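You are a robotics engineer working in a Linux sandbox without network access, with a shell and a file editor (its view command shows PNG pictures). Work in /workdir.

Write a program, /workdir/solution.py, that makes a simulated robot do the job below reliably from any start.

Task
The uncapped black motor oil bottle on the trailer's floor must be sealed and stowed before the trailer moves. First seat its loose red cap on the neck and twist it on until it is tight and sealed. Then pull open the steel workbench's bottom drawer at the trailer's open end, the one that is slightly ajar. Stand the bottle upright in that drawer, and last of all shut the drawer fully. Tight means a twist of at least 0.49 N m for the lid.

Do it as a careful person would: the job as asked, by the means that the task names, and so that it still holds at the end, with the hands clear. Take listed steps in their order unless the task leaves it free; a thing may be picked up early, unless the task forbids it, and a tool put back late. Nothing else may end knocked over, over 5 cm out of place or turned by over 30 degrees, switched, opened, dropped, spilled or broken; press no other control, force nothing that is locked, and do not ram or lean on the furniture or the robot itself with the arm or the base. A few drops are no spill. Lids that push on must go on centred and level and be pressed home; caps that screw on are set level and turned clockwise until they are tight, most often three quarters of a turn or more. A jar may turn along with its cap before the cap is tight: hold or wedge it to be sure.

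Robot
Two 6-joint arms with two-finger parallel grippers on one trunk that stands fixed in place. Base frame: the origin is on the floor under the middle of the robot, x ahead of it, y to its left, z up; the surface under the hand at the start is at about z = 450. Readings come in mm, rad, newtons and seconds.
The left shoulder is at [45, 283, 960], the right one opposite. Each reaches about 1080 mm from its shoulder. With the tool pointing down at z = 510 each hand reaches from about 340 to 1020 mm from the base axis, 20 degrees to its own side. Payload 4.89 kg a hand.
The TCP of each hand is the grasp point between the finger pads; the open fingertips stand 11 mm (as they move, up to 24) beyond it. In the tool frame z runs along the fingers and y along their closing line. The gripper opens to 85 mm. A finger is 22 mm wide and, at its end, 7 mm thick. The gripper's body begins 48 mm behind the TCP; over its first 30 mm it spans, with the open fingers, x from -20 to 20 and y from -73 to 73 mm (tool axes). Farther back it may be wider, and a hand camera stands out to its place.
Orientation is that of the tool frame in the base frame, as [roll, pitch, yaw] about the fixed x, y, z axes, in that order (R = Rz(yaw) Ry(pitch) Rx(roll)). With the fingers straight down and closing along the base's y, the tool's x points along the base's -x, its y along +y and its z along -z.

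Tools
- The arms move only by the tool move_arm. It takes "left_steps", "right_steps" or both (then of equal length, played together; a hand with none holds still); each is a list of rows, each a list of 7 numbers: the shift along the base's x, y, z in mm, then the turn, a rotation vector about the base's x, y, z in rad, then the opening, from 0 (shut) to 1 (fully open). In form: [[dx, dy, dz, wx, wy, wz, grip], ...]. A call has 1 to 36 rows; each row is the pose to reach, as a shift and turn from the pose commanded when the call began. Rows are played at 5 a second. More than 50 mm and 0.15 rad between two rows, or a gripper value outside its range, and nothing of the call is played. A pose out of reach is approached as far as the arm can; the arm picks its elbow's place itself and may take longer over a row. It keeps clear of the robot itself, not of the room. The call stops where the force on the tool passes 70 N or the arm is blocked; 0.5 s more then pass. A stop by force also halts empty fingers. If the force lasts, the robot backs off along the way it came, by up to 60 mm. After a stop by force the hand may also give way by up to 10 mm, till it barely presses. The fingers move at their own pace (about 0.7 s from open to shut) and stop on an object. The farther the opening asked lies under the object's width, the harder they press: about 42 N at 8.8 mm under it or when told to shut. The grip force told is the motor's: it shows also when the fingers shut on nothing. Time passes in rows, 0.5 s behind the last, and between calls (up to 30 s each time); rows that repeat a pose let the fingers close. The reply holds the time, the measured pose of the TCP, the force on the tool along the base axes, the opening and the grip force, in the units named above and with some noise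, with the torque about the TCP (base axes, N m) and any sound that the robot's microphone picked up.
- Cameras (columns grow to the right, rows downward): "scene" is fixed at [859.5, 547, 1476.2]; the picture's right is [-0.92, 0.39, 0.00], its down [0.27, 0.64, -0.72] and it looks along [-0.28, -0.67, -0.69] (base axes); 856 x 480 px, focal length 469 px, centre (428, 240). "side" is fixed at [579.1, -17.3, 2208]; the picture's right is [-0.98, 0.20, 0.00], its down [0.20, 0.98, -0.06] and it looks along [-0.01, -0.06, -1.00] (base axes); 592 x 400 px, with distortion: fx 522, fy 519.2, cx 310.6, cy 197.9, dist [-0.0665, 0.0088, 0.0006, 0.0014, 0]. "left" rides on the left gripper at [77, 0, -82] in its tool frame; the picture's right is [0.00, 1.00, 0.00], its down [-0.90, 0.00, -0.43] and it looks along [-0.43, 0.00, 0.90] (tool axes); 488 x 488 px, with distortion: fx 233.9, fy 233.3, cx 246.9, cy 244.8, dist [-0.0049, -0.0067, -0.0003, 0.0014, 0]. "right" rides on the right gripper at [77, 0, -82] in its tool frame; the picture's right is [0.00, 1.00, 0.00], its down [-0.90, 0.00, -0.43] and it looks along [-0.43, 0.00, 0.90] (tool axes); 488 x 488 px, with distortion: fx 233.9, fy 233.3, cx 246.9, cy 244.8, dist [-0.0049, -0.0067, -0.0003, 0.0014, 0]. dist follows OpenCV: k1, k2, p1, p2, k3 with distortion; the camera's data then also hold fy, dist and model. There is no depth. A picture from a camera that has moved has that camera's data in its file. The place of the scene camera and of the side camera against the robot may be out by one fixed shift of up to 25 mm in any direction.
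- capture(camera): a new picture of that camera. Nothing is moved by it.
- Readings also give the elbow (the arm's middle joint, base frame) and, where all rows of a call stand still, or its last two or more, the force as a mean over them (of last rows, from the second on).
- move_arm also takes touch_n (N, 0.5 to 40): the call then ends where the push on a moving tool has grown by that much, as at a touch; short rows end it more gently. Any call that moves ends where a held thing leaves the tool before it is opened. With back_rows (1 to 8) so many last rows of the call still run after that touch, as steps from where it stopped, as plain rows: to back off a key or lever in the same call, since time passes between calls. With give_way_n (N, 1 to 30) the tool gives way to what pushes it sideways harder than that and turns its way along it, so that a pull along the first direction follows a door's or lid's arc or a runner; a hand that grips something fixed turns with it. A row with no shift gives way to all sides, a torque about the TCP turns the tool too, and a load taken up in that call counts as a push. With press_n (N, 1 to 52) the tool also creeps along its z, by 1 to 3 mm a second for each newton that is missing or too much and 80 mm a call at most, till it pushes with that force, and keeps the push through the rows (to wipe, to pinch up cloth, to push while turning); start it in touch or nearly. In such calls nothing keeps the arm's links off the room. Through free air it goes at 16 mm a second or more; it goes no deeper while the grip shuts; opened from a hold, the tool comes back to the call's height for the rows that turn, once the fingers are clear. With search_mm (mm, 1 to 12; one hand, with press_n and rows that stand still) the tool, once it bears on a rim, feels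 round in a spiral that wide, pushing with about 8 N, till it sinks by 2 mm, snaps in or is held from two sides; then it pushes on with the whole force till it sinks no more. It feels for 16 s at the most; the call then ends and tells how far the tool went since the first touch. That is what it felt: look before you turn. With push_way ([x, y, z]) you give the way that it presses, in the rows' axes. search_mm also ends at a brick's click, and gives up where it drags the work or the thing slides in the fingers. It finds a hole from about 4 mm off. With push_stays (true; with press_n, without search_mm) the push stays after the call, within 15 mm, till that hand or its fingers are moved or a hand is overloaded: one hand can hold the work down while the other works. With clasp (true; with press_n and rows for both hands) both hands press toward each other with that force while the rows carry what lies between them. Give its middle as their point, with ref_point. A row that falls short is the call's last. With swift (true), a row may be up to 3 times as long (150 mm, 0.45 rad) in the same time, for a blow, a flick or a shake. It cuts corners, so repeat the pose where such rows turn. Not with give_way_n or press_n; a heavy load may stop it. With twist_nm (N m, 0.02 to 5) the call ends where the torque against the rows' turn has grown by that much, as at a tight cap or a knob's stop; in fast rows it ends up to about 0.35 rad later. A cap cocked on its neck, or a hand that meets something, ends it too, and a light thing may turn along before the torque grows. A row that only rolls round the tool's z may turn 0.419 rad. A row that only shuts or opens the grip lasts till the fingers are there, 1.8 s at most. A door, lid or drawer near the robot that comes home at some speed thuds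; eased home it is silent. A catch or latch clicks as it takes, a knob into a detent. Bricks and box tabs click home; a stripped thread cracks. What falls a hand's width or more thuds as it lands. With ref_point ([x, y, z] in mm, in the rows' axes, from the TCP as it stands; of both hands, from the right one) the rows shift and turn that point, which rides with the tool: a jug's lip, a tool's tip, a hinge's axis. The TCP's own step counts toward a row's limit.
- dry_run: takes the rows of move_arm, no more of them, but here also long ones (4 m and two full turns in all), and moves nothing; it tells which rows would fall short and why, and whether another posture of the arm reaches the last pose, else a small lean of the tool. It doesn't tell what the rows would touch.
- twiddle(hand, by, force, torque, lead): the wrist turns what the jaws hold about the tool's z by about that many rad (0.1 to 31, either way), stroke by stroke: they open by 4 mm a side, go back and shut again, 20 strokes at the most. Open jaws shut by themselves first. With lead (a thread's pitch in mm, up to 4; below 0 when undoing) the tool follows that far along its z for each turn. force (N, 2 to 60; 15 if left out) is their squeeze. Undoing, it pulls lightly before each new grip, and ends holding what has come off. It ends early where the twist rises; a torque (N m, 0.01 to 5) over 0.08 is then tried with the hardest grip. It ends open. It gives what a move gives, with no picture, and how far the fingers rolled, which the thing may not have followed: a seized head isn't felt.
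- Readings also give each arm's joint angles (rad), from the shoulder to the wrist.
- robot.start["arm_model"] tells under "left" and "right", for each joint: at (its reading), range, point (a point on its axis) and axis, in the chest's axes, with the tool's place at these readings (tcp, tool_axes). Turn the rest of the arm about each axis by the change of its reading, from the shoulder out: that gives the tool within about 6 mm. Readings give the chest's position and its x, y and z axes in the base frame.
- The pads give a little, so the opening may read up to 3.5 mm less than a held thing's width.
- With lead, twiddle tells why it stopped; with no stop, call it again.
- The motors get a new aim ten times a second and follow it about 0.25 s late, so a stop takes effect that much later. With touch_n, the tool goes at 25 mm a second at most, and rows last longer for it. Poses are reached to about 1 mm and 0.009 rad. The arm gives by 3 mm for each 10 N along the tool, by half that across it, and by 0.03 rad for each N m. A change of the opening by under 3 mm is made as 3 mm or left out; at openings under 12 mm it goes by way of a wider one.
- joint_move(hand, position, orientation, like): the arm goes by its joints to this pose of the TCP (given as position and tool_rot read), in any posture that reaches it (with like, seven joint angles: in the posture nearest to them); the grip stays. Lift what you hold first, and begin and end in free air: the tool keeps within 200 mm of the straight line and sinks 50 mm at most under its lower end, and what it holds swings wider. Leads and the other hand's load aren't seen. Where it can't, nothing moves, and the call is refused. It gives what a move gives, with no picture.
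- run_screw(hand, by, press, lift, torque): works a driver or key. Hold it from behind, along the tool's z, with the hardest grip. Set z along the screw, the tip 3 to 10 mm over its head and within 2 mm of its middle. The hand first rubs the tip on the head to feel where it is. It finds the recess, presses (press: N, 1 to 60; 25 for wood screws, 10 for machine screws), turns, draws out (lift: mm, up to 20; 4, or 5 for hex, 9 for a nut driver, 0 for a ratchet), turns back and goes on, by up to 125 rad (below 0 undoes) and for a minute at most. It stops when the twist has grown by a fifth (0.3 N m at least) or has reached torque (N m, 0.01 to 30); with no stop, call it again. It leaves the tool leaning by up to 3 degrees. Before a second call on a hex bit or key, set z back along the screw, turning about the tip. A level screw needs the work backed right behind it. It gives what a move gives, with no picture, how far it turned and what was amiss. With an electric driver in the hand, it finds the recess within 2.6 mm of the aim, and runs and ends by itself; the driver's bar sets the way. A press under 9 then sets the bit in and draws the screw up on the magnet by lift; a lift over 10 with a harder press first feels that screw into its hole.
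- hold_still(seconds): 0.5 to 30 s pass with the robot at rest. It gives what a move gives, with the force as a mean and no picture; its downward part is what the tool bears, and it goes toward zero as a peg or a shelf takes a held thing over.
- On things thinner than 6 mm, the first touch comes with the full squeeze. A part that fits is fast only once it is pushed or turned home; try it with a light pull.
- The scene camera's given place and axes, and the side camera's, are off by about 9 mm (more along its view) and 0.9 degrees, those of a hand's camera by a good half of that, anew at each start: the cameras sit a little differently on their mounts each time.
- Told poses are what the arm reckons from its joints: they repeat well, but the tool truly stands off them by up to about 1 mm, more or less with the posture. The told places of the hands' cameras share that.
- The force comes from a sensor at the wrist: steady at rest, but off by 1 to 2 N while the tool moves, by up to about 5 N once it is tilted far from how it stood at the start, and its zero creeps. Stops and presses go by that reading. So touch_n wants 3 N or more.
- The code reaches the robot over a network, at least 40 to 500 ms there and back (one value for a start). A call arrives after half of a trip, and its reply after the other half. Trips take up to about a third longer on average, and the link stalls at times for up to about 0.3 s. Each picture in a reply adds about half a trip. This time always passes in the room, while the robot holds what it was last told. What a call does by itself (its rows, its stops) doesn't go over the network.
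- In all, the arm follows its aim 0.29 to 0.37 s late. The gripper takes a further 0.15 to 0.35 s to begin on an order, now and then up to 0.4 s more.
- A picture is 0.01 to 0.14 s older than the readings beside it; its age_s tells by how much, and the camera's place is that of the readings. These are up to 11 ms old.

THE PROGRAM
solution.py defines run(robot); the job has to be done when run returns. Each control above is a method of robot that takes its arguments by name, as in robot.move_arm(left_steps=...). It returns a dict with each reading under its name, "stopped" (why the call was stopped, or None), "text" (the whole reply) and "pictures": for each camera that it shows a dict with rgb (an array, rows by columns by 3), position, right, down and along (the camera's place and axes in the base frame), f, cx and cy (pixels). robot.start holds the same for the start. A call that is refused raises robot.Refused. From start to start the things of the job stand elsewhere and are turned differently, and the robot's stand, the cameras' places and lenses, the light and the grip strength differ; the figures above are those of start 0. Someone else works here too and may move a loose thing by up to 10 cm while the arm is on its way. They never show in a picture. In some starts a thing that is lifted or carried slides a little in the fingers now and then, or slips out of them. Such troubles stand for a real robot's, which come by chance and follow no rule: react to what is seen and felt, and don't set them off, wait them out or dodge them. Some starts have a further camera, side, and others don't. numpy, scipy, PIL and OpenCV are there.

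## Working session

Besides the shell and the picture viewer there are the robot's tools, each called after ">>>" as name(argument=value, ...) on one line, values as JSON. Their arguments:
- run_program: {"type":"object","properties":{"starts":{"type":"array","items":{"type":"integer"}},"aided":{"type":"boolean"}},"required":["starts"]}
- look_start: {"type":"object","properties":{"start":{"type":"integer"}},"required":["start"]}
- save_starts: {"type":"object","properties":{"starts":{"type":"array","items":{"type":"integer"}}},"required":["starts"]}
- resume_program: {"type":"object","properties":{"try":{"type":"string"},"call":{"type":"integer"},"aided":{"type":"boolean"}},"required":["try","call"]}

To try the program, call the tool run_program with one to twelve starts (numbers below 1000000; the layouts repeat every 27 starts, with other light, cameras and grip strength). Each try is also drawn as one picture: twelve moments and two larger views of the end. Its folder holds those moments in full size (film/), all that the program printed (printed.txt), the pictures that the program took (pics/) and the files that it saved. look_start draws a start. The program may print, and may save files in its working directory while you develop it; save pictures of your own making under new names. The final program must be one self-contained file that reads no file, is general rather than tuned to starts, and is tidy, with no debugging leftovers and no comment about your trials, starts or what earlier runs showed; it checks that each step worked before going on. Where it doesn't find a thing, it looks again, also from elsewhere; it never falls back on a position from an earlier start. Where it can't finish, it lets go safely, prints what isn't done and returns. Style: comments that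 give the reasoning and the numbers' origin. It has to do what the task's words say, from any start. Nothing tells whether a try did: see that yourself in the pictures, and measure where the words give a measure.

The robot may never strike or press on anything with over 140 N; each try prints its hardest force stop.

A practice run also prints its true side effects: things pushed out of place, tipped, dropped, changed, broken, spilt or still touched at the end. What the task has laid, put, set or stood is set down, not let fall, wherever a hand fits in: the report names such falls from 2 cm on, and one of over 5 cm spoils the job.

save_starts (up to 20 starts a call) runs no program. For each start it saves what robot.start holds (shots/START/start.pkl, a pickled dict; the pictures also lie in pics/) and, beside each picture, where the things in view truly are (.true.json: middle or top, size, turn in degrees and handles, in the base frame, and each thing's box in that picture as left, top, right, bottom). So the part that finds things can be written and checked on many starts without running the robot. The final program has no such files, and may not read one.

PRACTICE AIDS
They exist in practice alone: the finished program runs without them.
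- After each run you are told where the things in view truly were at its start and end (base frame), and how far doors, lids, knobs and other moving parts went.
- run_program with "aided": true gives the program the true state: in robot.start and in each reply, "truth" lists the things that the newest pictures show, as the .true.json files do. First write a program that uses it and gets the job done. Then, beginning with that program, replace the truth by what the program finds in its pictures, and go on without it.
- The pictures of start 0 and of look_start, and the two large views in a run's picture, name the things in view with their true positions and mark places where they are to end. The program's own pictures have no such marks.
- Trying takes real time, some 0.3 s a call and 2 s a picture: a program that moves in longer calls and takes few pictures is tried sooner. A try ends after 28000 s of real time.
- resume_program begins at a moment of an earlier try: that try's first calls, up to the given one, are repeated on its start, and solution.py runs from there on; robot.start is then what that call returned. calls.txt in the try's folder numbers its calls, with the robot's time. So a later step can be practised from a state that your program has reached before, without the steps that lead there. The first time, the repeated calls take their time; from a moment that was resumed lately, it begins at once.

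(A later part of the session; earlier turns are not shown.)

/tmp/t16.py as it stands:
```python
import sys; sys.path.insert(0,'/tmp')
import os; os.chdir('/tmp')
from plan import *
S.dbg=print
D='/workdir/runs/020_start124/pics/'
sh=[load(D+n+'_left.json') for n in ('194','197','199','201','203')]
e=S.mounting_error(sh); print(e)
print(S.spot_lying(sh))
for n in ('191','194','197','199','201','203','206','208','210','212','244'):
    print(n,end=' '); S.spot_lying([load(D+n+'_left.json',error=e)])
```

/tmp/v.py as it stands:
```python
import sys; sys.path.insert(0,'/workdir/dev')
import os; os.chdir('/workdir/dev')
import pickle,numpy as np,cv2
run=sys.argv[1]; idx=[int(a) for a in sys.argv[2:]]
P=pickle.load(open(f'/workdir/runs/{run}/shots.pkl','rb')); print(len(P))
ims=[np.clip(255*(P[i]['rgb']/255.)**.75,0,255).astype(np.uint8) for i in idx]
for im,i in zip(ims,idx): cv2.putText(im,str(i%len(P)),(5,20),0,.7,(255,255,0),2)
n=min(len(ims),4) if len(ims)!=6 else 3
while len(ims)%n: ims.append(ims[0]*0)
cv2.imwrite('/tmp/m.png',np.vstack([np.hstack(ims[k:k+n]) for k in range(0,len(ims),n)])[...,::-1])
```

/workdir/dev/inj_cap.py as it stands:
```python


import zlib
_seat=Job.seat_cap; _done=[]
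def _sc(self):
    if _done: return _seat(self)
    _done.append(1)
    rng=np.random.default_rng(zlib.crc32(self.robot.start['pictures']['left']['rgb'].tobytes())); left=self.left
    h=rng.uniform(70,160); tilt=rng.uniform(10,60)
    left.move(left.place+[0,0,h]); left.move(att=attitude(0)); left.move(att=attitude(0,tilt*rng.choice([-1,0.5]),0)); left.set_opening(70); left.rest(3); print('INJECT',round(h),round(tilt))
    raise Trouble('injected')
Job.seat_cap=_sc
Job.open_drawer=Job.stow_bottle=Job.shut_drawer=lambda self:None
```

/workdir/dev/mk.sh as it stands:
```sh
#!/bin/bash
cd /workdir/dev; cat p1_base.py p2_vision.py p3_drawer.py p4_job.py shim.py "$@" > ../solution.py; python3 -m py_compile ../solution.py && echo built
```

>>> run_program(starts=[2,9,23,13,26])

```text
start 2: the program ran to its end; ended at 352 s after 180 calls; force stops 0; side effects: none; picture: runs/029_start2/film.png
truly, at the start (base frame, mm): motor oil bottle middle [636.0, 101.0, 561.0], turned -79.0 degrees; steel workbench near bottom drawer middle [713.0, -532.0, 696.0], slid to 40.0 (shut 0.0, open 320.0); tie-down strap middle [375.0, -479.0, 975.0]
truly, at the end (base frame, mm): steel workbench near bottom drawer middle [713.0, -572.0, 696.0], slid to 0.0 (shut 0.0, open 320.0); tie-down strap middle [375.0, -479.0, 975.0]
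truly, parts that move: steel workbench near bottom drawer slides from 0 (shut) to 320 (open) mm: 40 at the start, 0 to 319.8 on the way, 0 at the end; generator starter handle slides from 0 (shut) to 280 (open) mm: -0 at the start, -0 to -0 on the way, -0 at the end; generator ignition switch turns from 0 (shut) to 50 (open) degrees: -0 at the start, -0 to -0 on the way, -0 at the end; steel workbench near fourth drawer slides from 0 (shut) to 320 (open) mm: 0 at the start, 0 to 0 on the way, 0 at the end; steel workbench near third drawer slides from 0 (shut) to 320 (open) mm: 0 at the start, 0 to 0 on the way, 0 at the end; steel workbench near second drawer slides from 0 (shut) to 320 (open) mm: 0 at the start, 0 to 0 on the way, 0 at the end
FORCED [880. 110. 450.]
The cap is tight: 0.76 N m.
The drawer is open: 319 mm.
The bottle stands in the drawer.
The drawer is shut: flush within 1.4 mm.
The job is done.

start 9: the program ran to its end; ended at 339 s after 182 calls; force stops 0; side effects: none; picture: runs/029_start9/film.png
truly, at the start (base frame, mm): motor oil bottle middle [748.0, 128.0, 561.0], turned -167.0 degrees; steel workbench near bottom drawer middle [713.0, -532.0, 696.0], slid to 40.0 (shut 0.0, open 320.0); steel workbench near bottom drawer inside top [713.0, -595.0, 610.0], turned -180.0 degrees; tie-down strap middle [375.0, -479.0, 975.0]
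truly, at the end (base frame, mm): steel workbench near bottom drawer middle [713.0, -572.0, 696.0], slid to 0.0 (shut 0.0, open 320.0); tie-down strap middle [375.0, -479.0, 975.0]
truly, parts that move: steel workbench near bottom drawer slides from 0 (shut) to 320 (open) mm: 40 at the start, -0 to 319.8 on the way, 0 at the end; generator starter handle slides from 0 (shut) to 280 (open) mm: -0 at the start, -0 to -0 on the way, -0 at the end; generator ignition switch turns from 0 (shut) to 50 (open) degrees: -0 at the start, -0 to -0 on the way, -0 at the end; steel workbench near fourth drawer slides from 0 (shut) to 320 (open) mm: 0 at the start, 0 to 0 on the way, 0 at the end; steel workbench near third drawer slides from 0 (shut) to 320 (open) mm: 0 at the start, 0 to 0 on the way, 0 at the end; steel workbench near second drawer slides from 0 (shut) to 320 (open) mm: 0 at the start, 0 to 0 on the way, 0 at the end; steel workbench near top drawer slides from 0 (shut) to 320 (open) mm: 0 at the start, 0 to 0 on the way, 0 at the end
FORCED [880. 110. 450.]
The cap is tight: 0.71 N m.
The drawer is open: 320 mm.
The bottle stands in the drawer.
The drawer is shut: flush within 0.4 mm.
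The job is done.

start 23: the program ran to its end; ended at 337 s after 185 calls; force stops 0; side effects: none; picture: runs/029_start23/film.png
truly, at the start (base frame, mm): motor oil bottle middle [661.0, 26.0, 561.0], turned -103.0 degrees; steel workbench near bottom drawer middle [713.0, -532.0, 696.0], slid to 40.0 (shut 0.0, open 320.0); tie-down strap middle [375.0, -479.0, 975.0]
truly, at the end (base frame, mm): motor oil bottle middle [553.0, -532.0, 721.0], turned -135.0 degrees; steel workbench near bottom drawer middle [713.0, -572.0, 696.0], slid to 0.0 (shut 0.0, open 320.0); tie-down strap middle [375.0, -479.0, 975.0]
truly, parts that move: steel workbench near bottom drawer slides from 0 (shut) to 320 (open) mm: 40 at the start, 0 to 319.8 on the way, 0 at the end; steel workbench near fourth drawer slides from 0 (shut) to 320 (open) mm: 0 at the start, 0 to 0 on the way, 0 at the end; steel workbench near third drawer slides from 0 (shut) to 320 (open) mm: 0 at the start, 0 to 0 on the way, 0 at the end; steel workbench near second drawer slides from 0 (shut) to 320 (open) mm: 0 at the start, 0 to 0 on the way, 0 at the end; steel workbench near top drawer slides from 0 (shut) to 320 (open) mm: 0 at the start, 0 to 0 on the way, 0 at the end
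FORCED [880. 110. 450.]
The cap is tight: 0.74 N m.
The drawer is open: 320 mm.
The bottle stands in the drawer.
The drawer is shut: flush within 0.1 mm.
The job is done.

start 13: the program ran to its end; ended at 332 s after 184 calls; force stops 0; side effects: none; picture: runs/029_start13/film.png
truly, at the start (base frame, mm): motor oil bottle middle [698.0, 57.0, 561.0], turned -50.0 degrees; steel workbench near bottom drawer middle [713.0, -532.0, 696.0], slid to 40.0 (shut 0.0, open 320.0); steel workbench near bottom drawer inside top [713.0, -595.0, 610.0], turned -180.0 degrees; tie-down strap middle [375.0, -479.0, 975.0]
truly, at the end (base frame, mm): motor oil bottle middle [553.0, -624.0, 721.0], turned 45.0 degrees; steel workbench near bottom drawer middle [713.0, -572.0, 696.0], slid to 0.0 (shut 0.0, open 320.0); tie-down strap middle [375.0, -479.0, 975.0]
truly, parts that move: steel workbench near bottom drawer slides from 0 (shut) to 320 (open) mm: 40 at the start, 0 to 319.8 on the way, 0 at the end; steel workbench near fourth drawer slides from 0 (shut) to 320 (open) mm: 0 at the start, 0 to 0 on the way, 0 at the end; steel workbench near third drawer slides from 0 (shut) to 320 (open) mm: 0 at the start, 0 to 0 on the way, 0 at the end; steel workbench near second drawer slides from 0 (shut) to 320 (open) mm: 0 at the start, 0 to 0 on the way, 0 at the end; steel workbench near top drawer slides from 0 (shut) to 320 (open) mm: 0 at the start, 0 to 0 on the way, 0 at the end
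FORCED [520.  75. 450.]
The cap is tight: 0.75 N m.
The drawer is open: 320 mm.
The bottle stands in the drawer.
The drawer is shut: flush within 0.1 mm.
The job is done.

start 26: the program ran to its end; ended at 354 s after 185 calls; force stops 0; side effects: none; picture: runs/029_start26/film.png
truly, at the start (base frame, mm): motor oil bottle middle [703.0, 133.0, 561.0], turned 132.0 degrees; steel workbench near bottom drawer middle [713.0, -532.0, 696.0], slid to 40.0 (shut 0.0, open 320.0); tie-down strap middle [375.0, -479.0, 975.0]
truly, at the end (base frame, mm): steel workbench near bottom drawer middle [713.0, -572.0, 696.0], slid to 0.0 (shut 0.0, open 320.0); tie-down strap middle [375.0, -479.0, 975.0]
truly, parts that move: steel workbench near bottom drawer slides from 0 (shut) to 320 (open) mm: 40 at the start, 0 to 319.8 on the way, 0 at the end; generator starter handle slides from 0 (shut) to 280 (open) mm: -0 at the start, -0 to -0 on the way, -0 at the end; steel workbench near fourth drawer slides from 0 (shut) to 320 (open) mm: 0 at the start, 0 to 0 on the way, 0 at the end; steel workbench near third drawer slides from 0 (shut) to 320 (open) mm: 0 at the start, 0 to 0 on the way, 0 at the end; steel workbench near second drawer slides from 0 (shut) to 320 (open) mm: 0 at the start, 0 to 0 on the way, 0 at the end
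FORCED [520.  75. 450.]
The cap is tight: 0.70 N m.
The drawer is open: 320 mm.
The bottle stands in the drawer.
The drawer is shut: flush within 0.1 mm.
The job is done.
```

```bash
cd /workdir/dev; cat inj_cap.py | tail -5; ./mk.sh inj_cap.py
```

```text
    h=rng.uniform(70,160); tilt=rng.uniform(10,60)
    left.move(left.place+[0,0,h]); left.move(att=attitude(0)); left.move(att=attitude(0,tilt*rng.choice([-1,0.5]),0)); left.set_opening(70); left.rest(3); print('INJECT',round(h),round(tilt))
    raise Trouble('injected')
Job.seat_cap=_sc
Job.open_drawer=Job.stow_bottle=Job.shut_drawer=lambda self:None
built
```

>>> run_program(starts=[8,12,13,14,15,17,18,19])

```text
start 8: the program ran to its end; ended at 547 s after 267 calls; force stops 0; side effects: none; picture: runs/030_start8/film.png
truly, at the start (base frame, mm): motor oil bottle middle [508.0, 22.0, 561.0], turned 96.0 degrees; steel workbench near bottom drawer middle [713.0, -532.0, 696.0], slid to 40.0 (shut 0.0, open 320.0); steel workbench near bottom drawer inside top [713.0, -595.0, 610.0], turned -180.0 degrees; tie-down strap middle [375.0, -479.0, 975.0]
truly, at the end (base frame, mm): motor oil bottle middle [585.0, 66.0, 561.0], turned -135.0 degrees; steel workbench near bottom drawer middle [713.0, -532.0, 696.0], slid to 40.0 (shut 0.0, open 320.0); lid middle [585.0, 66.0, 666.0], turned -40.0 degrees; tie-down strap middle [375.0, -479.0, 975.0]
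truly, parts that move: steel workbench near bottom drawer slides from 0 (shut) to 320 (open) mm: 40 at the start, 40 to 40 on the way, 40 at the end
INJECT 154 32
Trouble: injected.
Trouble: the cap does not lie right side up.
The cap is tight: 0.77 N m.
The job is done.

start 12: the program ran to its end; ended at 272 s after 152 calls; force stops 0; side effects: none; picture: runs/030_start12/film.png
truly, at the start (base frame, mm): motor oil bottle middle [517.0, 12.0, 561.0], turned 156.0 degrees; steel workbench near bottom drawer middle [713.0, -532.0, 696.0], slid to 40.0 (shut 0.0, open 320.0); tie-down strap middle [375.0, -479.0, 975.0]
truly, at the end (base frame, mm): motor oil bottle middle [589.0, 75.0, 561.0], turned -136.0 degrees; steel workbench near bottom drawer middle [713.0, -532.0, 696.0], slid to 40.0 (shut 0.0, open 320.0); lid middle [589.0, 75.0, 666.0], turned -47.0 degrees; tie-down strap middle [375.0, -479.0, 975.0]
truly, parts that move: steel workbench near bottom drawer slides from 0 (shut) to 320 (open) mm: 40 at the start, 40 to 40 on the way, 40 at the end
INJECT 126 20
Trouble: injected.
The cap is tight: 0.72 N m.
The job is done.

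start 13: the program ran to its end; ended at 274 s after 156 calls; force stops 0; side effects: none; picture: runs/030_start13/film.png
truly, at the start (base frame, mm): motor oil bottle middle [698.0, 57.0, 561.0], turned -50.0 degrees; steel workbench near bottom drawer middle [713.0, -532.0, 696.0], slid to 40.0 (shut 0.0, open 320.0); steel workbench near bottom drawer inside top [713.0, -595.0, 610.0], turned -180.0 degrees; tie-down strap middle [375.0, -479.0, 975.0]
truly, at the end (base frame, mm): motor oil bottle middle [741.0, 110.0, 561.0], turned 45.0 degrees; steel workbench near bottom drawer middle [713.0, -532.0, 696.0], slid to 40.0 (shut 0.0, open 320.0); steel workbench near bottom drawer inside top [713.0, -595.0, 610.0], turned -180.0 degrees; tie-down strap middle [375.0, -479.0, 975.0]; lid middle [741.0, 110.0, 666.0], turned -51.0 degrees
truly, parts that move: steel workbench near bottom drawer slides from 0 (shut) to 320 (open) mm: 40 at the start, 40 to 40 on the way, 40 at the end
INJECT 76 44
Trouble: injected.
The cap is tight: 0.73 N m.
The job is done.

start 14: the program ran to its end; ended at 554 s after 270 calls; force stops 0; side effects: none; picture: runs/030_start14/film.png
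truly, at the start (base frame, mm): motor oil bottle middle [536.0, 83.0, 561.0], turned 135.0 degrees; steel workbench near bottom drawer middle [713.0, -532.0, 696.0], slid to 40.0 (shut 0.0, open 320.0); steel workbench near bottom drawer inside top [713.0, -595.0, 610.0], turned -180.0 degrees; tie-down strap middle [375.0, -479.0, 975.0]
truly, at the end (base frame, mm): motor oil bottle middle [588.0, 75.0, 561.0], turned -136.0 degrees; steel workbench near bottom drawer middle [713.0, -532.0, 696.0], slid to 40.0 (shut 0.0, open 320.0); steel workbench near bottom drawer inside top [713.0, -595.0, 610.0], turned -180.0 degrees; lid middle [588.0, 75.0, 666.0], turned -64.0 degrees; tie-down strap middle [375.0, -479.0, 975.0]
truly, parts that move: steel workbench near bottom drawer slides from 0 (shut) to 320 (open) mm: 40 at the start, 40 to 40 on the way, 40 at the end
INJECT 122 34
Trouble: injected.
Trouble: the cap does not lie right side up.
The cap is tight: 0.75 N m.
The job is done.

start 15: the program ran to its end; ended at 254 s after 148 calls; force stops 0; side effects: none; picture: runs/030_start15/film.png
truly, at the start (base frame, mm): motor oil bottle middle [455.0, 82.0, 561.0], turned 64.0 degrees; steel workbench near bottom drawer middle [712.0, -532.0, 696.0], slid to 40.0 (shut 0.0, open 320.0); steel workbench near bottom drawer inside top [712.0, -595.0, 610.0], turned 180.0 degrees; tie-down strap middle [375.0, -479.0, 975.0]
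truly, at the end (base frame, mm): motor oil bottle middle [589.0, 75.0, 561.0], turned 45.0 degrees; steel workbench near bottom drawer middle [712.0, -532.0, 696.0], slid to 40.0 (shut 0.0, open 320.0); steel workbench near bottom drawer inside top [712.0, -595.0, 610.0], turned 180.0 degrees; lid middle [589.0, 75.0, 666.0], turned -50.0 degrees; tie-down strap middle [375.0, -479.0, 975.0]
truly, parts that move: steel workbench near bottom drawer slides from 0 (shut) to 320 (open) mm: 40 at the start, 40 to 40 on the way, 40 at the end
INJECT 85 17
Trouble: injected.
The cap is tight: 0.74 N m.
The job is done.

start 17: the program ran to its end; ended at 267 s after 157 calls; force stops 0; side effects: none; picture: runs/030_start17/film.png
truly, at the start (base frame, mm): motor oil bottle middle [615.0, 74.0, 561.0], turned -170.0 degrees; steel workbench near bottom drawer middle [713.0, -532.0, 696.0], slid to 40.0 (shut 0.0, open 320.0); tie-down strap middle [375.0, -479.0, 975.0]
truly, at the end (base frame, mm): motor oil bottle middle [741.0, 109.0, 561.0], turned -135.0 degrees; steel workbench near bottom drawer middle [713.0, -532.0, 696.0], slid to 40.0 (shut 0.0, open 320.0); tie-down strap middle [375.0, -479.0, 975.0]; lid middle [741.0, 109.0, 666.0], turned -51.0 degrees
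truly, parts that move: steel workbench near bottom drawer slides from 0 (shut) to 320 (open) mm: 40 at the start, 40 to 40 on the way, 40 at the end; generator starter handle slides from 0 (shut) to 280 (open) mm: -0 at the start, -0 to -0 on the way, -0 at the end; generator ignition switch turns from 0 (shut) to 50 (open) degrees: -0 at the start, -0 to -0 on the way, -0 at the end
INJECT 90 36
Trouble: injected.
The cap is tight: 0.78 N m.
The job is done.

start 18: the program ran to its end; ended at 436 s after 206 calls; force stops 0; side effects: none; picture: runs/030_start18/film.png
truly, at the start (base frame, mm): motor oil bottle middle [490.0, -3.0, 561.0], turned -134.0 degrees; steel workbench near bottom drawer middle [713.0, -532.0, 696.0], slid to 40.0 (shut 0.0, open 320.0); tie-down strap middle [375.0, -479.0, 975.0]; steel workbench near third drawer middle [713.0, -588.0, 1039.0], slid to 0.0 (shut 0.0, open 320.0); steel workbench near fourth drawer middle [713.0, -586.0, 1148.0], slid to 0.0 (shut 0.0, open 320.0); steel workbench near second drawer middle [713.0, -581.0, 907.0], slid to 0.0 (shut 0.0, open 320.0); power cord middle [296.0, -574.0, 716.0]
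truly, at the end (base frame, mm): motor oil bottle middle [591.0, 74.0, 561.0], turned -135.0 degrees; steel workbench near bottom drawer middle [713.0, -532.0, 696.0], slid to 40.0 (shut 0.0, open 320.0); tie-down strap middle [375.0, -479.0, 975.0]
truly, parts that move: steel workbench near bottom drawer slides from 0 (shut) to 320 (open) mm: 40 at the start, 40 to 40 on the way, 40 at the end; steel workbench near third drawer slides from 0 (shut) to 320 (open) mm: 0 at the start, 0 to 0 on the way, 0 at the end; steel workbench near fourth drawer slides from 0 (shut) to 320 (open) mm: 0 at the start, 0 to 0 on the way, 0 at the end; steel workbench near second drawer slides from 0 (shut) to 320 (open) mm: 0 at the start, 0 to 0 on the way, 0 at the end
INJECT 141 38
Trouble: injected.
Trouble: the left hand can't reach [295. 266. 520.].
Trouble: the left hand can't reach [295. 266. 520.].
Trouble: the left hand can't reach [295. 266. 520.].
Trouble: the left hand can't reach [296. 267. 520.].
Trouble: the left hand can't reach [295. 267. 520.].
Trouble: the left hand can't reach [295. 267. 520.].
Not done: cap the bottle, open the drawer, stand the bottle in the drawer, shut the drawer.

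start 19: the program ran to its end; ended at 245 s after 149 calls; force stops 0; side effects: none; picture: runs/030_start19/film.png
truly, at the start (base frame, mm): motor oil bottle middle [683.0, -29.0, 561.0], turned -17.0 degrees; steel workbench near bottom drawer middle [713.0, -532.0, 696.0], slid to 40.0 (shut 0.0, open 320.0); tie-down strap middle [375.0, -479.0, 975.0]
truly, at the end (base frame, mm): motor oil bottle middle [590.0, 75.0, 561.0], turned 45.0 degrees; steel workbench near bottom drawer middle [713.0, -532.0, 696.0], slid to 40.0 (shut 0.0, open 320.0); lid middle [590.0, 75.0, 666.0], turned 86.0 degrees; tie-down strap middle [375.0, -479.0, 975.0]
truly, parts that move: steel workbench near bottom drawer slides from 0 (shut) to 320 (open) mm: 40 at the start, 40 to 40 on the way, 40 at the end
INJECT 156 20
Trouble: injected.
The cap is tight: 0.71 N m.
The job is done.
```

```bash
cd /workdir/dev; cat inj_bottle.py; ./mk.sh inj_bottle.py
```

```text
import zlib
_take=Job.take_bottle; _done=[]
def _tb(self):
    hang=_take(self)
    if _done: return hang
    _done.append(1)
    rng=np.random.default_rng(zlib.crc32(self.robot.start['pictures']['left']['rgb'].tobytes()))
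    mode=rng.choice(['tilt','tilt','high','drawer']); left=self.left
    way=rng.uniform(-180,180); 
    if mode=='tilt':
        yaw=rng.uniform(-80,30); tilt=rng.uniform(18,25); side=rng.choice([0,180])
        a=CARRY+np.radians([0,0,yaw]); left.move(left.place+[rng.uniform(-30,30),rng.uniform(0,40),30],a,step=10,turn=0.07)
        left.move(att=a+attitude(0,tilt,135+yaw+side),turn=0.05); info=(yaw,tilt,side)
    elif mode=='high':
        h=rng.uniform(60,400); left.move(left.place+[0,0,h],step=20); left.move(att=CARRY+attitude(0,rng.uniform(0,8),way),turn=0.05); info=(h,way)
    else:
        over=hang[2]+30+self.handle[2]+DRAWER_RIM; h=rng.uniform(40,100)
        left.move(at_height(left.place,over),step=20); left.move(at_height(self.berth+hang,over),step=15); left.move(self.berth+hang+[0,0,h],step=15); info=(h,)
    left.set_opening(70); print('INJECT',mode,np.round(info)); left.rest(2)
    raise Trouble('injected')
Job.take_bottle=_tb
built
```

>>> run_program(starts=[1,20,21,22,24,25])

```text
start 1: the program ran to its end; ended at 681 s after 344 calls; force stops 0; side effects: none; picture: runs/031_start1/film.png
truly, at the start (base frame, mm): motor oil bottle middle [438.0, 90.0, 561.0], turned 103.0 degrees; steel workbench near bottom drawer middle [713.0, -532.0, 696.0], slid to 40.0 (shut 0.0, open 320.0); steel workbench near bottom drawer inside top [713.0, -595.0, 610.0], turned -180.0 degrees; tie-down strap middle [375.0, -479.0, 975.0]
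truly, at the end (base frame, mm): motor oil bottle middle [564.0, -553.0, 721.0], turned -91.0 degrees; steel workbench near bottom drawer middle [713.0, -572.0, 696.0], slid to 0.0 (shut 0.0, open 320.0); tie-down strap middle [375.0, -479.0, 975.0]
truly, parts that move: steel workbench near bottom drawer slides from 0 (shut) to 320 (open) mm: 40 at the start, -0 to 319.8 on the way, 0 at the end; steel workbench near fourth drawer slides from 0 (shut) to 320 (open) mm: 0 at the start, 0 to 0 on the way, 0 at the end; steel workbench near third drawer slides from 0 (shut) to 320 (open) mm: 0 at the start, 0 to 0 on the way, 0 at the end; steel workbench near second drawer slides from 0 (shut) to 320 (open) mm: 0 at the start, 0 to 0 on the way, 0 at the end; generator starter handle slides from 0 (shut) to 280 (open) mm: -0 at the start, -0 to -0 on the way, -0 at the end; generator ignition switch turns from 0 (shut) to 50 (open) degrees: -0 at the start, -0 to -0 on the way, -0 at the end; steel workbench near top drawer slides from 0 (shut) to 320 (open) mm: 0 at the start, 0 to 0 on the way, 0 at the end
The cap is tight: 0.73 N m.
The drawer is open: 320 mm.
INJECT tilt [-20.  21.   0.]
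Trouble: injected.
Trouble: a thing is no longer where it was seen.
The drawer is open: 320 mm.
The bottle stands in the drawer.
The drawer is shut: flush within 0.9 mm.
The job is done.

start 20: the program ran to its end; ended at 700 s after 324 calls; force stops 0; side effects: none; picture: runs/031_start20/film.png
truly, at the start (base frame, mm): motor oil bottle middle [381.0, -46.0, 561.0], turned 94.0 degrees; steel workbench near bottom drawer middle [713.0, -532.0, 696.0], slid to 40.0 (shut 0.0, open 320.0); steel workbench near bottom drawer inside top [713.0, -595.0, 610.0], turned -180.0 degrees; tie-down strap middle [375.0, -479.0, 975.0]
truly, at the end (base frame, mm): motor oil bottle middle [556.0, -625.0, 721.0], turned -91.0 degrees; steel workbench near bottom drawer middle [713.0, -572.0, 696.0], slid to 0.0 (shut 0.0, open 320.0); tie-down strap middle [375.0, -479.0, 975.0]
truly, parts that move: steel workbench near bottom drawer slides from 0 (shut) to 320 (open) mm: 40 at the start, 0 to 319.8 on the way, 0 at the end; steel workbench near fourth drawer slides from 0 (shut) to 320 (open) mm: 0 at the start, 0 to 0 on the way, 0 at the end; steel workbench near third drawer slides from 0 (shut) to 320 (open) mm: 0 at the start, 0 to 0 on the way, 0 at the end; steel workbench near second drawer slides from 0 (shut) to 320 (open) mm: 0 at the start, 0 to 0 on the way, 0 at the end; steel workbench near top drawer slides from 0 (shut) to 320 (open) mm: 0 at the start, 0 to 0 on the way, 0 at the end
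The cap is tight: 0.78 N m.
The drawer is open: 319 mm.
Trouble: the left hand was stopped in row 5 (left hand): the held thing left the tool; the commanded pose is now the measured one.
Trouble: a thing is no longer where it was seen.
The drawer is open: 319 mm.
The bottle stands in the drawer.
The drawer is shut: flush within 1.6 mm.
The job is done.

start 21: the program ran to its end; ended at 524 s after 296 calls; force stops 0; side effects: oil bottle tipped; oil bottle was dropped, not set down; oil bottle/cap was dropped, not set down; picture: runs/031_start21/film.png
truly, at the start (base frame, mm): motor oil bottle middle [570.0, -43.0, 561.0], turned 145.0 degrees; steel workbench near bottom drawer middle [713.0, -532.0, 696.0], slid to 40.0 (shut 0.0, open 320.0); steel workbench near bottom drawer inside top [713.0, -595.0, 610.0], turned -180.0 degrees; tie-down strap middle [375.0, -479.0, 975.0]
truly, at the end (base frame, mm): motor oil bottle middle [470.0, -34.0, 508.0], turned 126.0 degrees; steel workbench near bottom drawer middle [713.0, -532.0, 696.0], slid to 39.9 (shut 0.0, open 320.0); steel workbench near bottom drawer inside top [713.0, -595.0, 610.0], turned -180.0 degrees; tie-down strap middle [375.0, -479.0, 975.0]
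truly, parts that move: steel workbench near bottom drawer slides from 0 (shut) to 320 (open) mm: 40 at the start, 39.9 to 319.8 on the way, 39.9 at the end; steel workbench near fourth drawer slides from 0 (shut) to 320 (open) mm: 0 at the start, 0 to 0 on the way, 0 at the end; steel workbench near third drawer slides from 0 (shut) to 320 (open) mm: 0 at the start, 0 to 0 on the way, 0 at the end; steel workbench near second drawer slides from 0 (shut) to 320 (open) mm: 0 at the start, 0 to 0 on the way, 0 at the end; generator starter handle slides from 0 (shut) to 280 (open) mm: -0 at the start, -0 to -0 on the way, -0 at the end
The cap is tight: 0.73 N m.
The drawer is open: 320 mm.
INJECT high [ 130. -127.]
Trouble: injected.
Trouble: a thing is no longer where it was seen.
Trouble: a thing is no longer where it was seen.
Trouble: a thing is no longer where it was seen.
Trouble: the bottle is nowhere to be seen.
Trouble: a thing is no longer where it was seen.
Trouble: a thing is no longer where it was seen.
Not done: stand the bottle in the drawer, shut the drawer.

start 22: the program ran to its end; ended at 410 s after 220 calls; force stops 0; side effects: none; picture: runs/031_start22/film.png
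truly, at the start (base frame, mm): motor oil bottle middle [468.0, -73.0, 561.0], turned 80.0 degrees; steel workbench near bottom drawer middle [713.0, -532.0, 696.0], slid to 40.0 (shut 0.0, open 320.0); steel workbench near bottom drawer inside top [713.0, -595.0, 610.0], turned -180.0 degrees; tie-down strap middle [375.0, -479.0, 975.0]
truly, at the end (base frame, mm): steel workbench near bottom drawer middle [713.0, -572.0, 696.0], slid to 0.0 (shut 0.0, open 320.0); tie-down strap middle [375.0, -479.0, 975.0]
truly, parts that move: steel workbench near bottom drawer slides from 0 (shut) to 320 (open) mm: 40 at the start, 0 to 319.8 on the way, 0 at the end; steel workbench near fourth drawer slides from 0 (shut) to 320 (open) mm: 0 at the start, 0 to 0 on the way, 0 at the end; steel workbench near third drawer slides from 0 (shut) to 320 (open) mm: 0 at the start, 0 to 0 on the way, 0 at the end; steel workbench near second drawer slides from 0 (shut) to 320 (open) mm: 0 at the start, 0 to 0 on the way, 0 at the end; steel workbench near top drawer slides from 0 (shut) to 320 (open) mm: 0 at the start, 0 to 0 on the way, 0 at the end
The cap is tight: 0.71 N m.
The drawer is open: 320 mm.
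INJECT high [64. 86.]
Trouble: injected.
The bottle stands in the drawer.
The drawer is shut: flush within 1.2 mm.
The job is done.

start 24: the program ran to its end; ended at 377 s after 206 calls; force stops 0; side effects: none; picture: runs/031_start24/film.png
truly, at the start (base frame, mm): motor oil bottle middle [515.0, 125.0, 561.0], turned -83.0 degrees; steel workbench near bottom drawer middle [713.0, -532.0, 696.0], slid to 40.0 (shut 0.0, open 320.0); steel workbench near bottom drawer inside top [713.0, -595.0, 610.0], turned -180.0 degrees; tie-down strap middle [375.0, -479.0, 975.0]
truly, at the end (base frame, mm): steel workbench near bottom drawer middle [713.0, -572.0, 696.0], slid to 0.0 (shut 0.0, open 320.0); tie-down strap middle [375.0, -479.0, 975.0]
truly, parts that move: steel workbench near bottom drawer slides from 0 (shut) to 320 (open) mm: 40 at the start, -0 to 319.8 on the way, 0 at the end; steel workbench near fourth drawer slides from 0 (shut) to 320 (open) mm: 0 at the start, 0 to 0 on the way, 0 at the end; steel workbench near third drawer slides from 0 (shut) to 320 (open) mm: 0 at the start, 0 to 0 on the way, 0 at the end; steel workbench near second drawer slides from 0 (shut) to 320 (open) mm: 0 at the start, 0 to 0 on the way, 0 at the end; steel workbench near top drawer slides from 0 (shut) to 320 (open) mm: 0 at the start, 0 to 0 on the way, 0 at the end
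The cap is tight: 0.74 N m.
The drawer is open: 320 mm.
INJECT high [154. 177.]
Trouble: injected.
The bottle stands in the drawer.
The drawer is shut: flush within 0.6 mm.
The job is done.

start 25: the program ran to its end; ended at 626 s after 290 calls; force stops 0; side effects: none; picture: runs/031_start25/film.png
truly, at the start (base frame, mm): motor oil bottle middle [650.0, 190.0, 561.0], turned 56.0 degrees; steel workbench near bottom drawer middle [713.0, -532.0, 696.0], slid to 40.0 (shut 0.0, open 320.0); tie-down strap middle [375.0, -479.0, 975.0]
truly, at the end (base frame, mm): motor oil bottle middle [563.0, -613.0, 721.0], turned -26.0 degrees; steel workbench near bottom drawer middle [713.0, -572.0, 696.0], slid to 0.0 (shut 0.0, open 320.0); tie-down strap middle [375.0, -479.0, 975.0]
truly, parts that move: steel workbench near bottom drawer slides from 0 (shut) to 320 (open) mm: 40 at the start, -0 to 319.8 on the way, 0 at the end; steel workbench near fourth drawer slides from 0 (shut) to 320 (open) mm: 0 at the start, 0 to 0 on the way, 0 at the end; steel workbench near third drawer slides from 0 (shut) to 320 (open) mm: 0 at the start, 0 to 0 on the way, 0 at the end; steel workbench near second drawer slides from 0 (shut) to 320 (open) mm: 0 at the start, 0 to 0 on the way, 0 at the end; steel workbench near top drawer slides from 0 (shut) to 320 (open) mm: 0 at the start, 0 to 0 on the way, 0 at the end
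The cap is tight: 0.70 N m.
The drawer is open: 319 mm.
INJECT tilt [-50.  19.   0.]
Trouble: injected.
Trouble: a thing is no longer where it was seen.
The drawer is open: 319 mm.
The bottle stands in the drawer.
The drawer is shut: flush within 0.9 mm.
The job is done.
```

```bash
cd /workdir; grep -n "lying\|shot " runs/031_start21/log.txt | tail -62 | cut -c1-200 | head -40; cat dev/t16.py
```

```text
260:   shot 59
265:   shot 60
267:   shot 61
269:   shot 62
271:   shot 63
273:   shot 64
274:   # lying 5 [359. -93. 478.] (None, 0.4)
275:   # lying 1 None (None, 0.4)
276:   # lying 1 None (None, 0.4)
277:   # lying 1 [365. -99. 478.] (None, 0.4)
278:   # lying 1 [353. -96. 478.] (None, 0.4)
279:   # lying 1 [359. -90. 478.] (None, 0.4)
281:   shot 65
283:   shot 66
285:   shot 67
287:   shot 68
288:   # lying 4 [359. -87. 478.] (None, 0.4)
289:   # lying 1 [ 350. -108.  478.] (None, 0.4)
290:   # lying 1 [371. -84. 478.] (None, 0.4)
291:   # lying 1 [347. -78. 478.] (None, 0.4)
292:   # lying 1 None (None, 0.4)
293:   shot 69
298:   shot 70
300:   shot 71
302:   shot 72
304:   shot 73
306:   shot 74
307:   # lying 5 [359. -96. 478.] (None, 0.4)
308:   # lying 1 None (None, 0.4)
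309:   # lying 1 None (None, 0.4)
310:   # lying 1 [365. -99. 478.] (None, 0.4)
311:   # lying 1 [353. -96. 478.] (None, 0.4)
312:   # lying 1 [359. -93. 478.] (None, 0.4)
314:   shot 75
316:   shot 76
318:   shot 77
320:   shot 78
321:   # lying 4 [359. -87. 478.] (None, 0.4)
322:   # lying 1 [ 350. -114.  478.] (array([449.87, -58.39, 478.  ,   3.57]), 0.4069767441860465)
324:   shot 79
import pickle,time,numpy as np,types,sys
DEBUG=1
def dbg(*a): print('     ',*a,end=' ')
exec(open('p1_base.py').read()+open('p2_vision.py').read())
np.set_printoptions(precision=2,suppress=True,linewidth=200)
def shot(p):
    h=types.SimpleNamespace(place=p['left_pose'][0],axes=p['left_pose'][1],opening=p['left_opening']); return Shot(p,h,p['error'])
for s,sets in ((1,(range(38,43),[43],[44],[38],[40])),(2,(range(38,43),[43],[44])),(3,(range(39,44),[44],[45],[46])),(5,(range(39,44),[39],[40],[41],[42])),(7,(range(38,43),[43],[44]))):
    P=pickle.load(open(f'../runs/024_start{s}/shots.pkl','rb'))
    for idx in sets:
        b=[t for i in idx for t in P[i]['truth'] if t['name']=='motor oil bottle']
        t=time.time(); spot_lying([shot(P[i]) for i in idx]); print(s,list(idx)[0],b and b[0]['centre'],round(time.time()-t,1))
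```

```bash
cd /workdir; python3 /tmp/v.py 031_start21 60 62 63 64 67 78
```

```text
92
```

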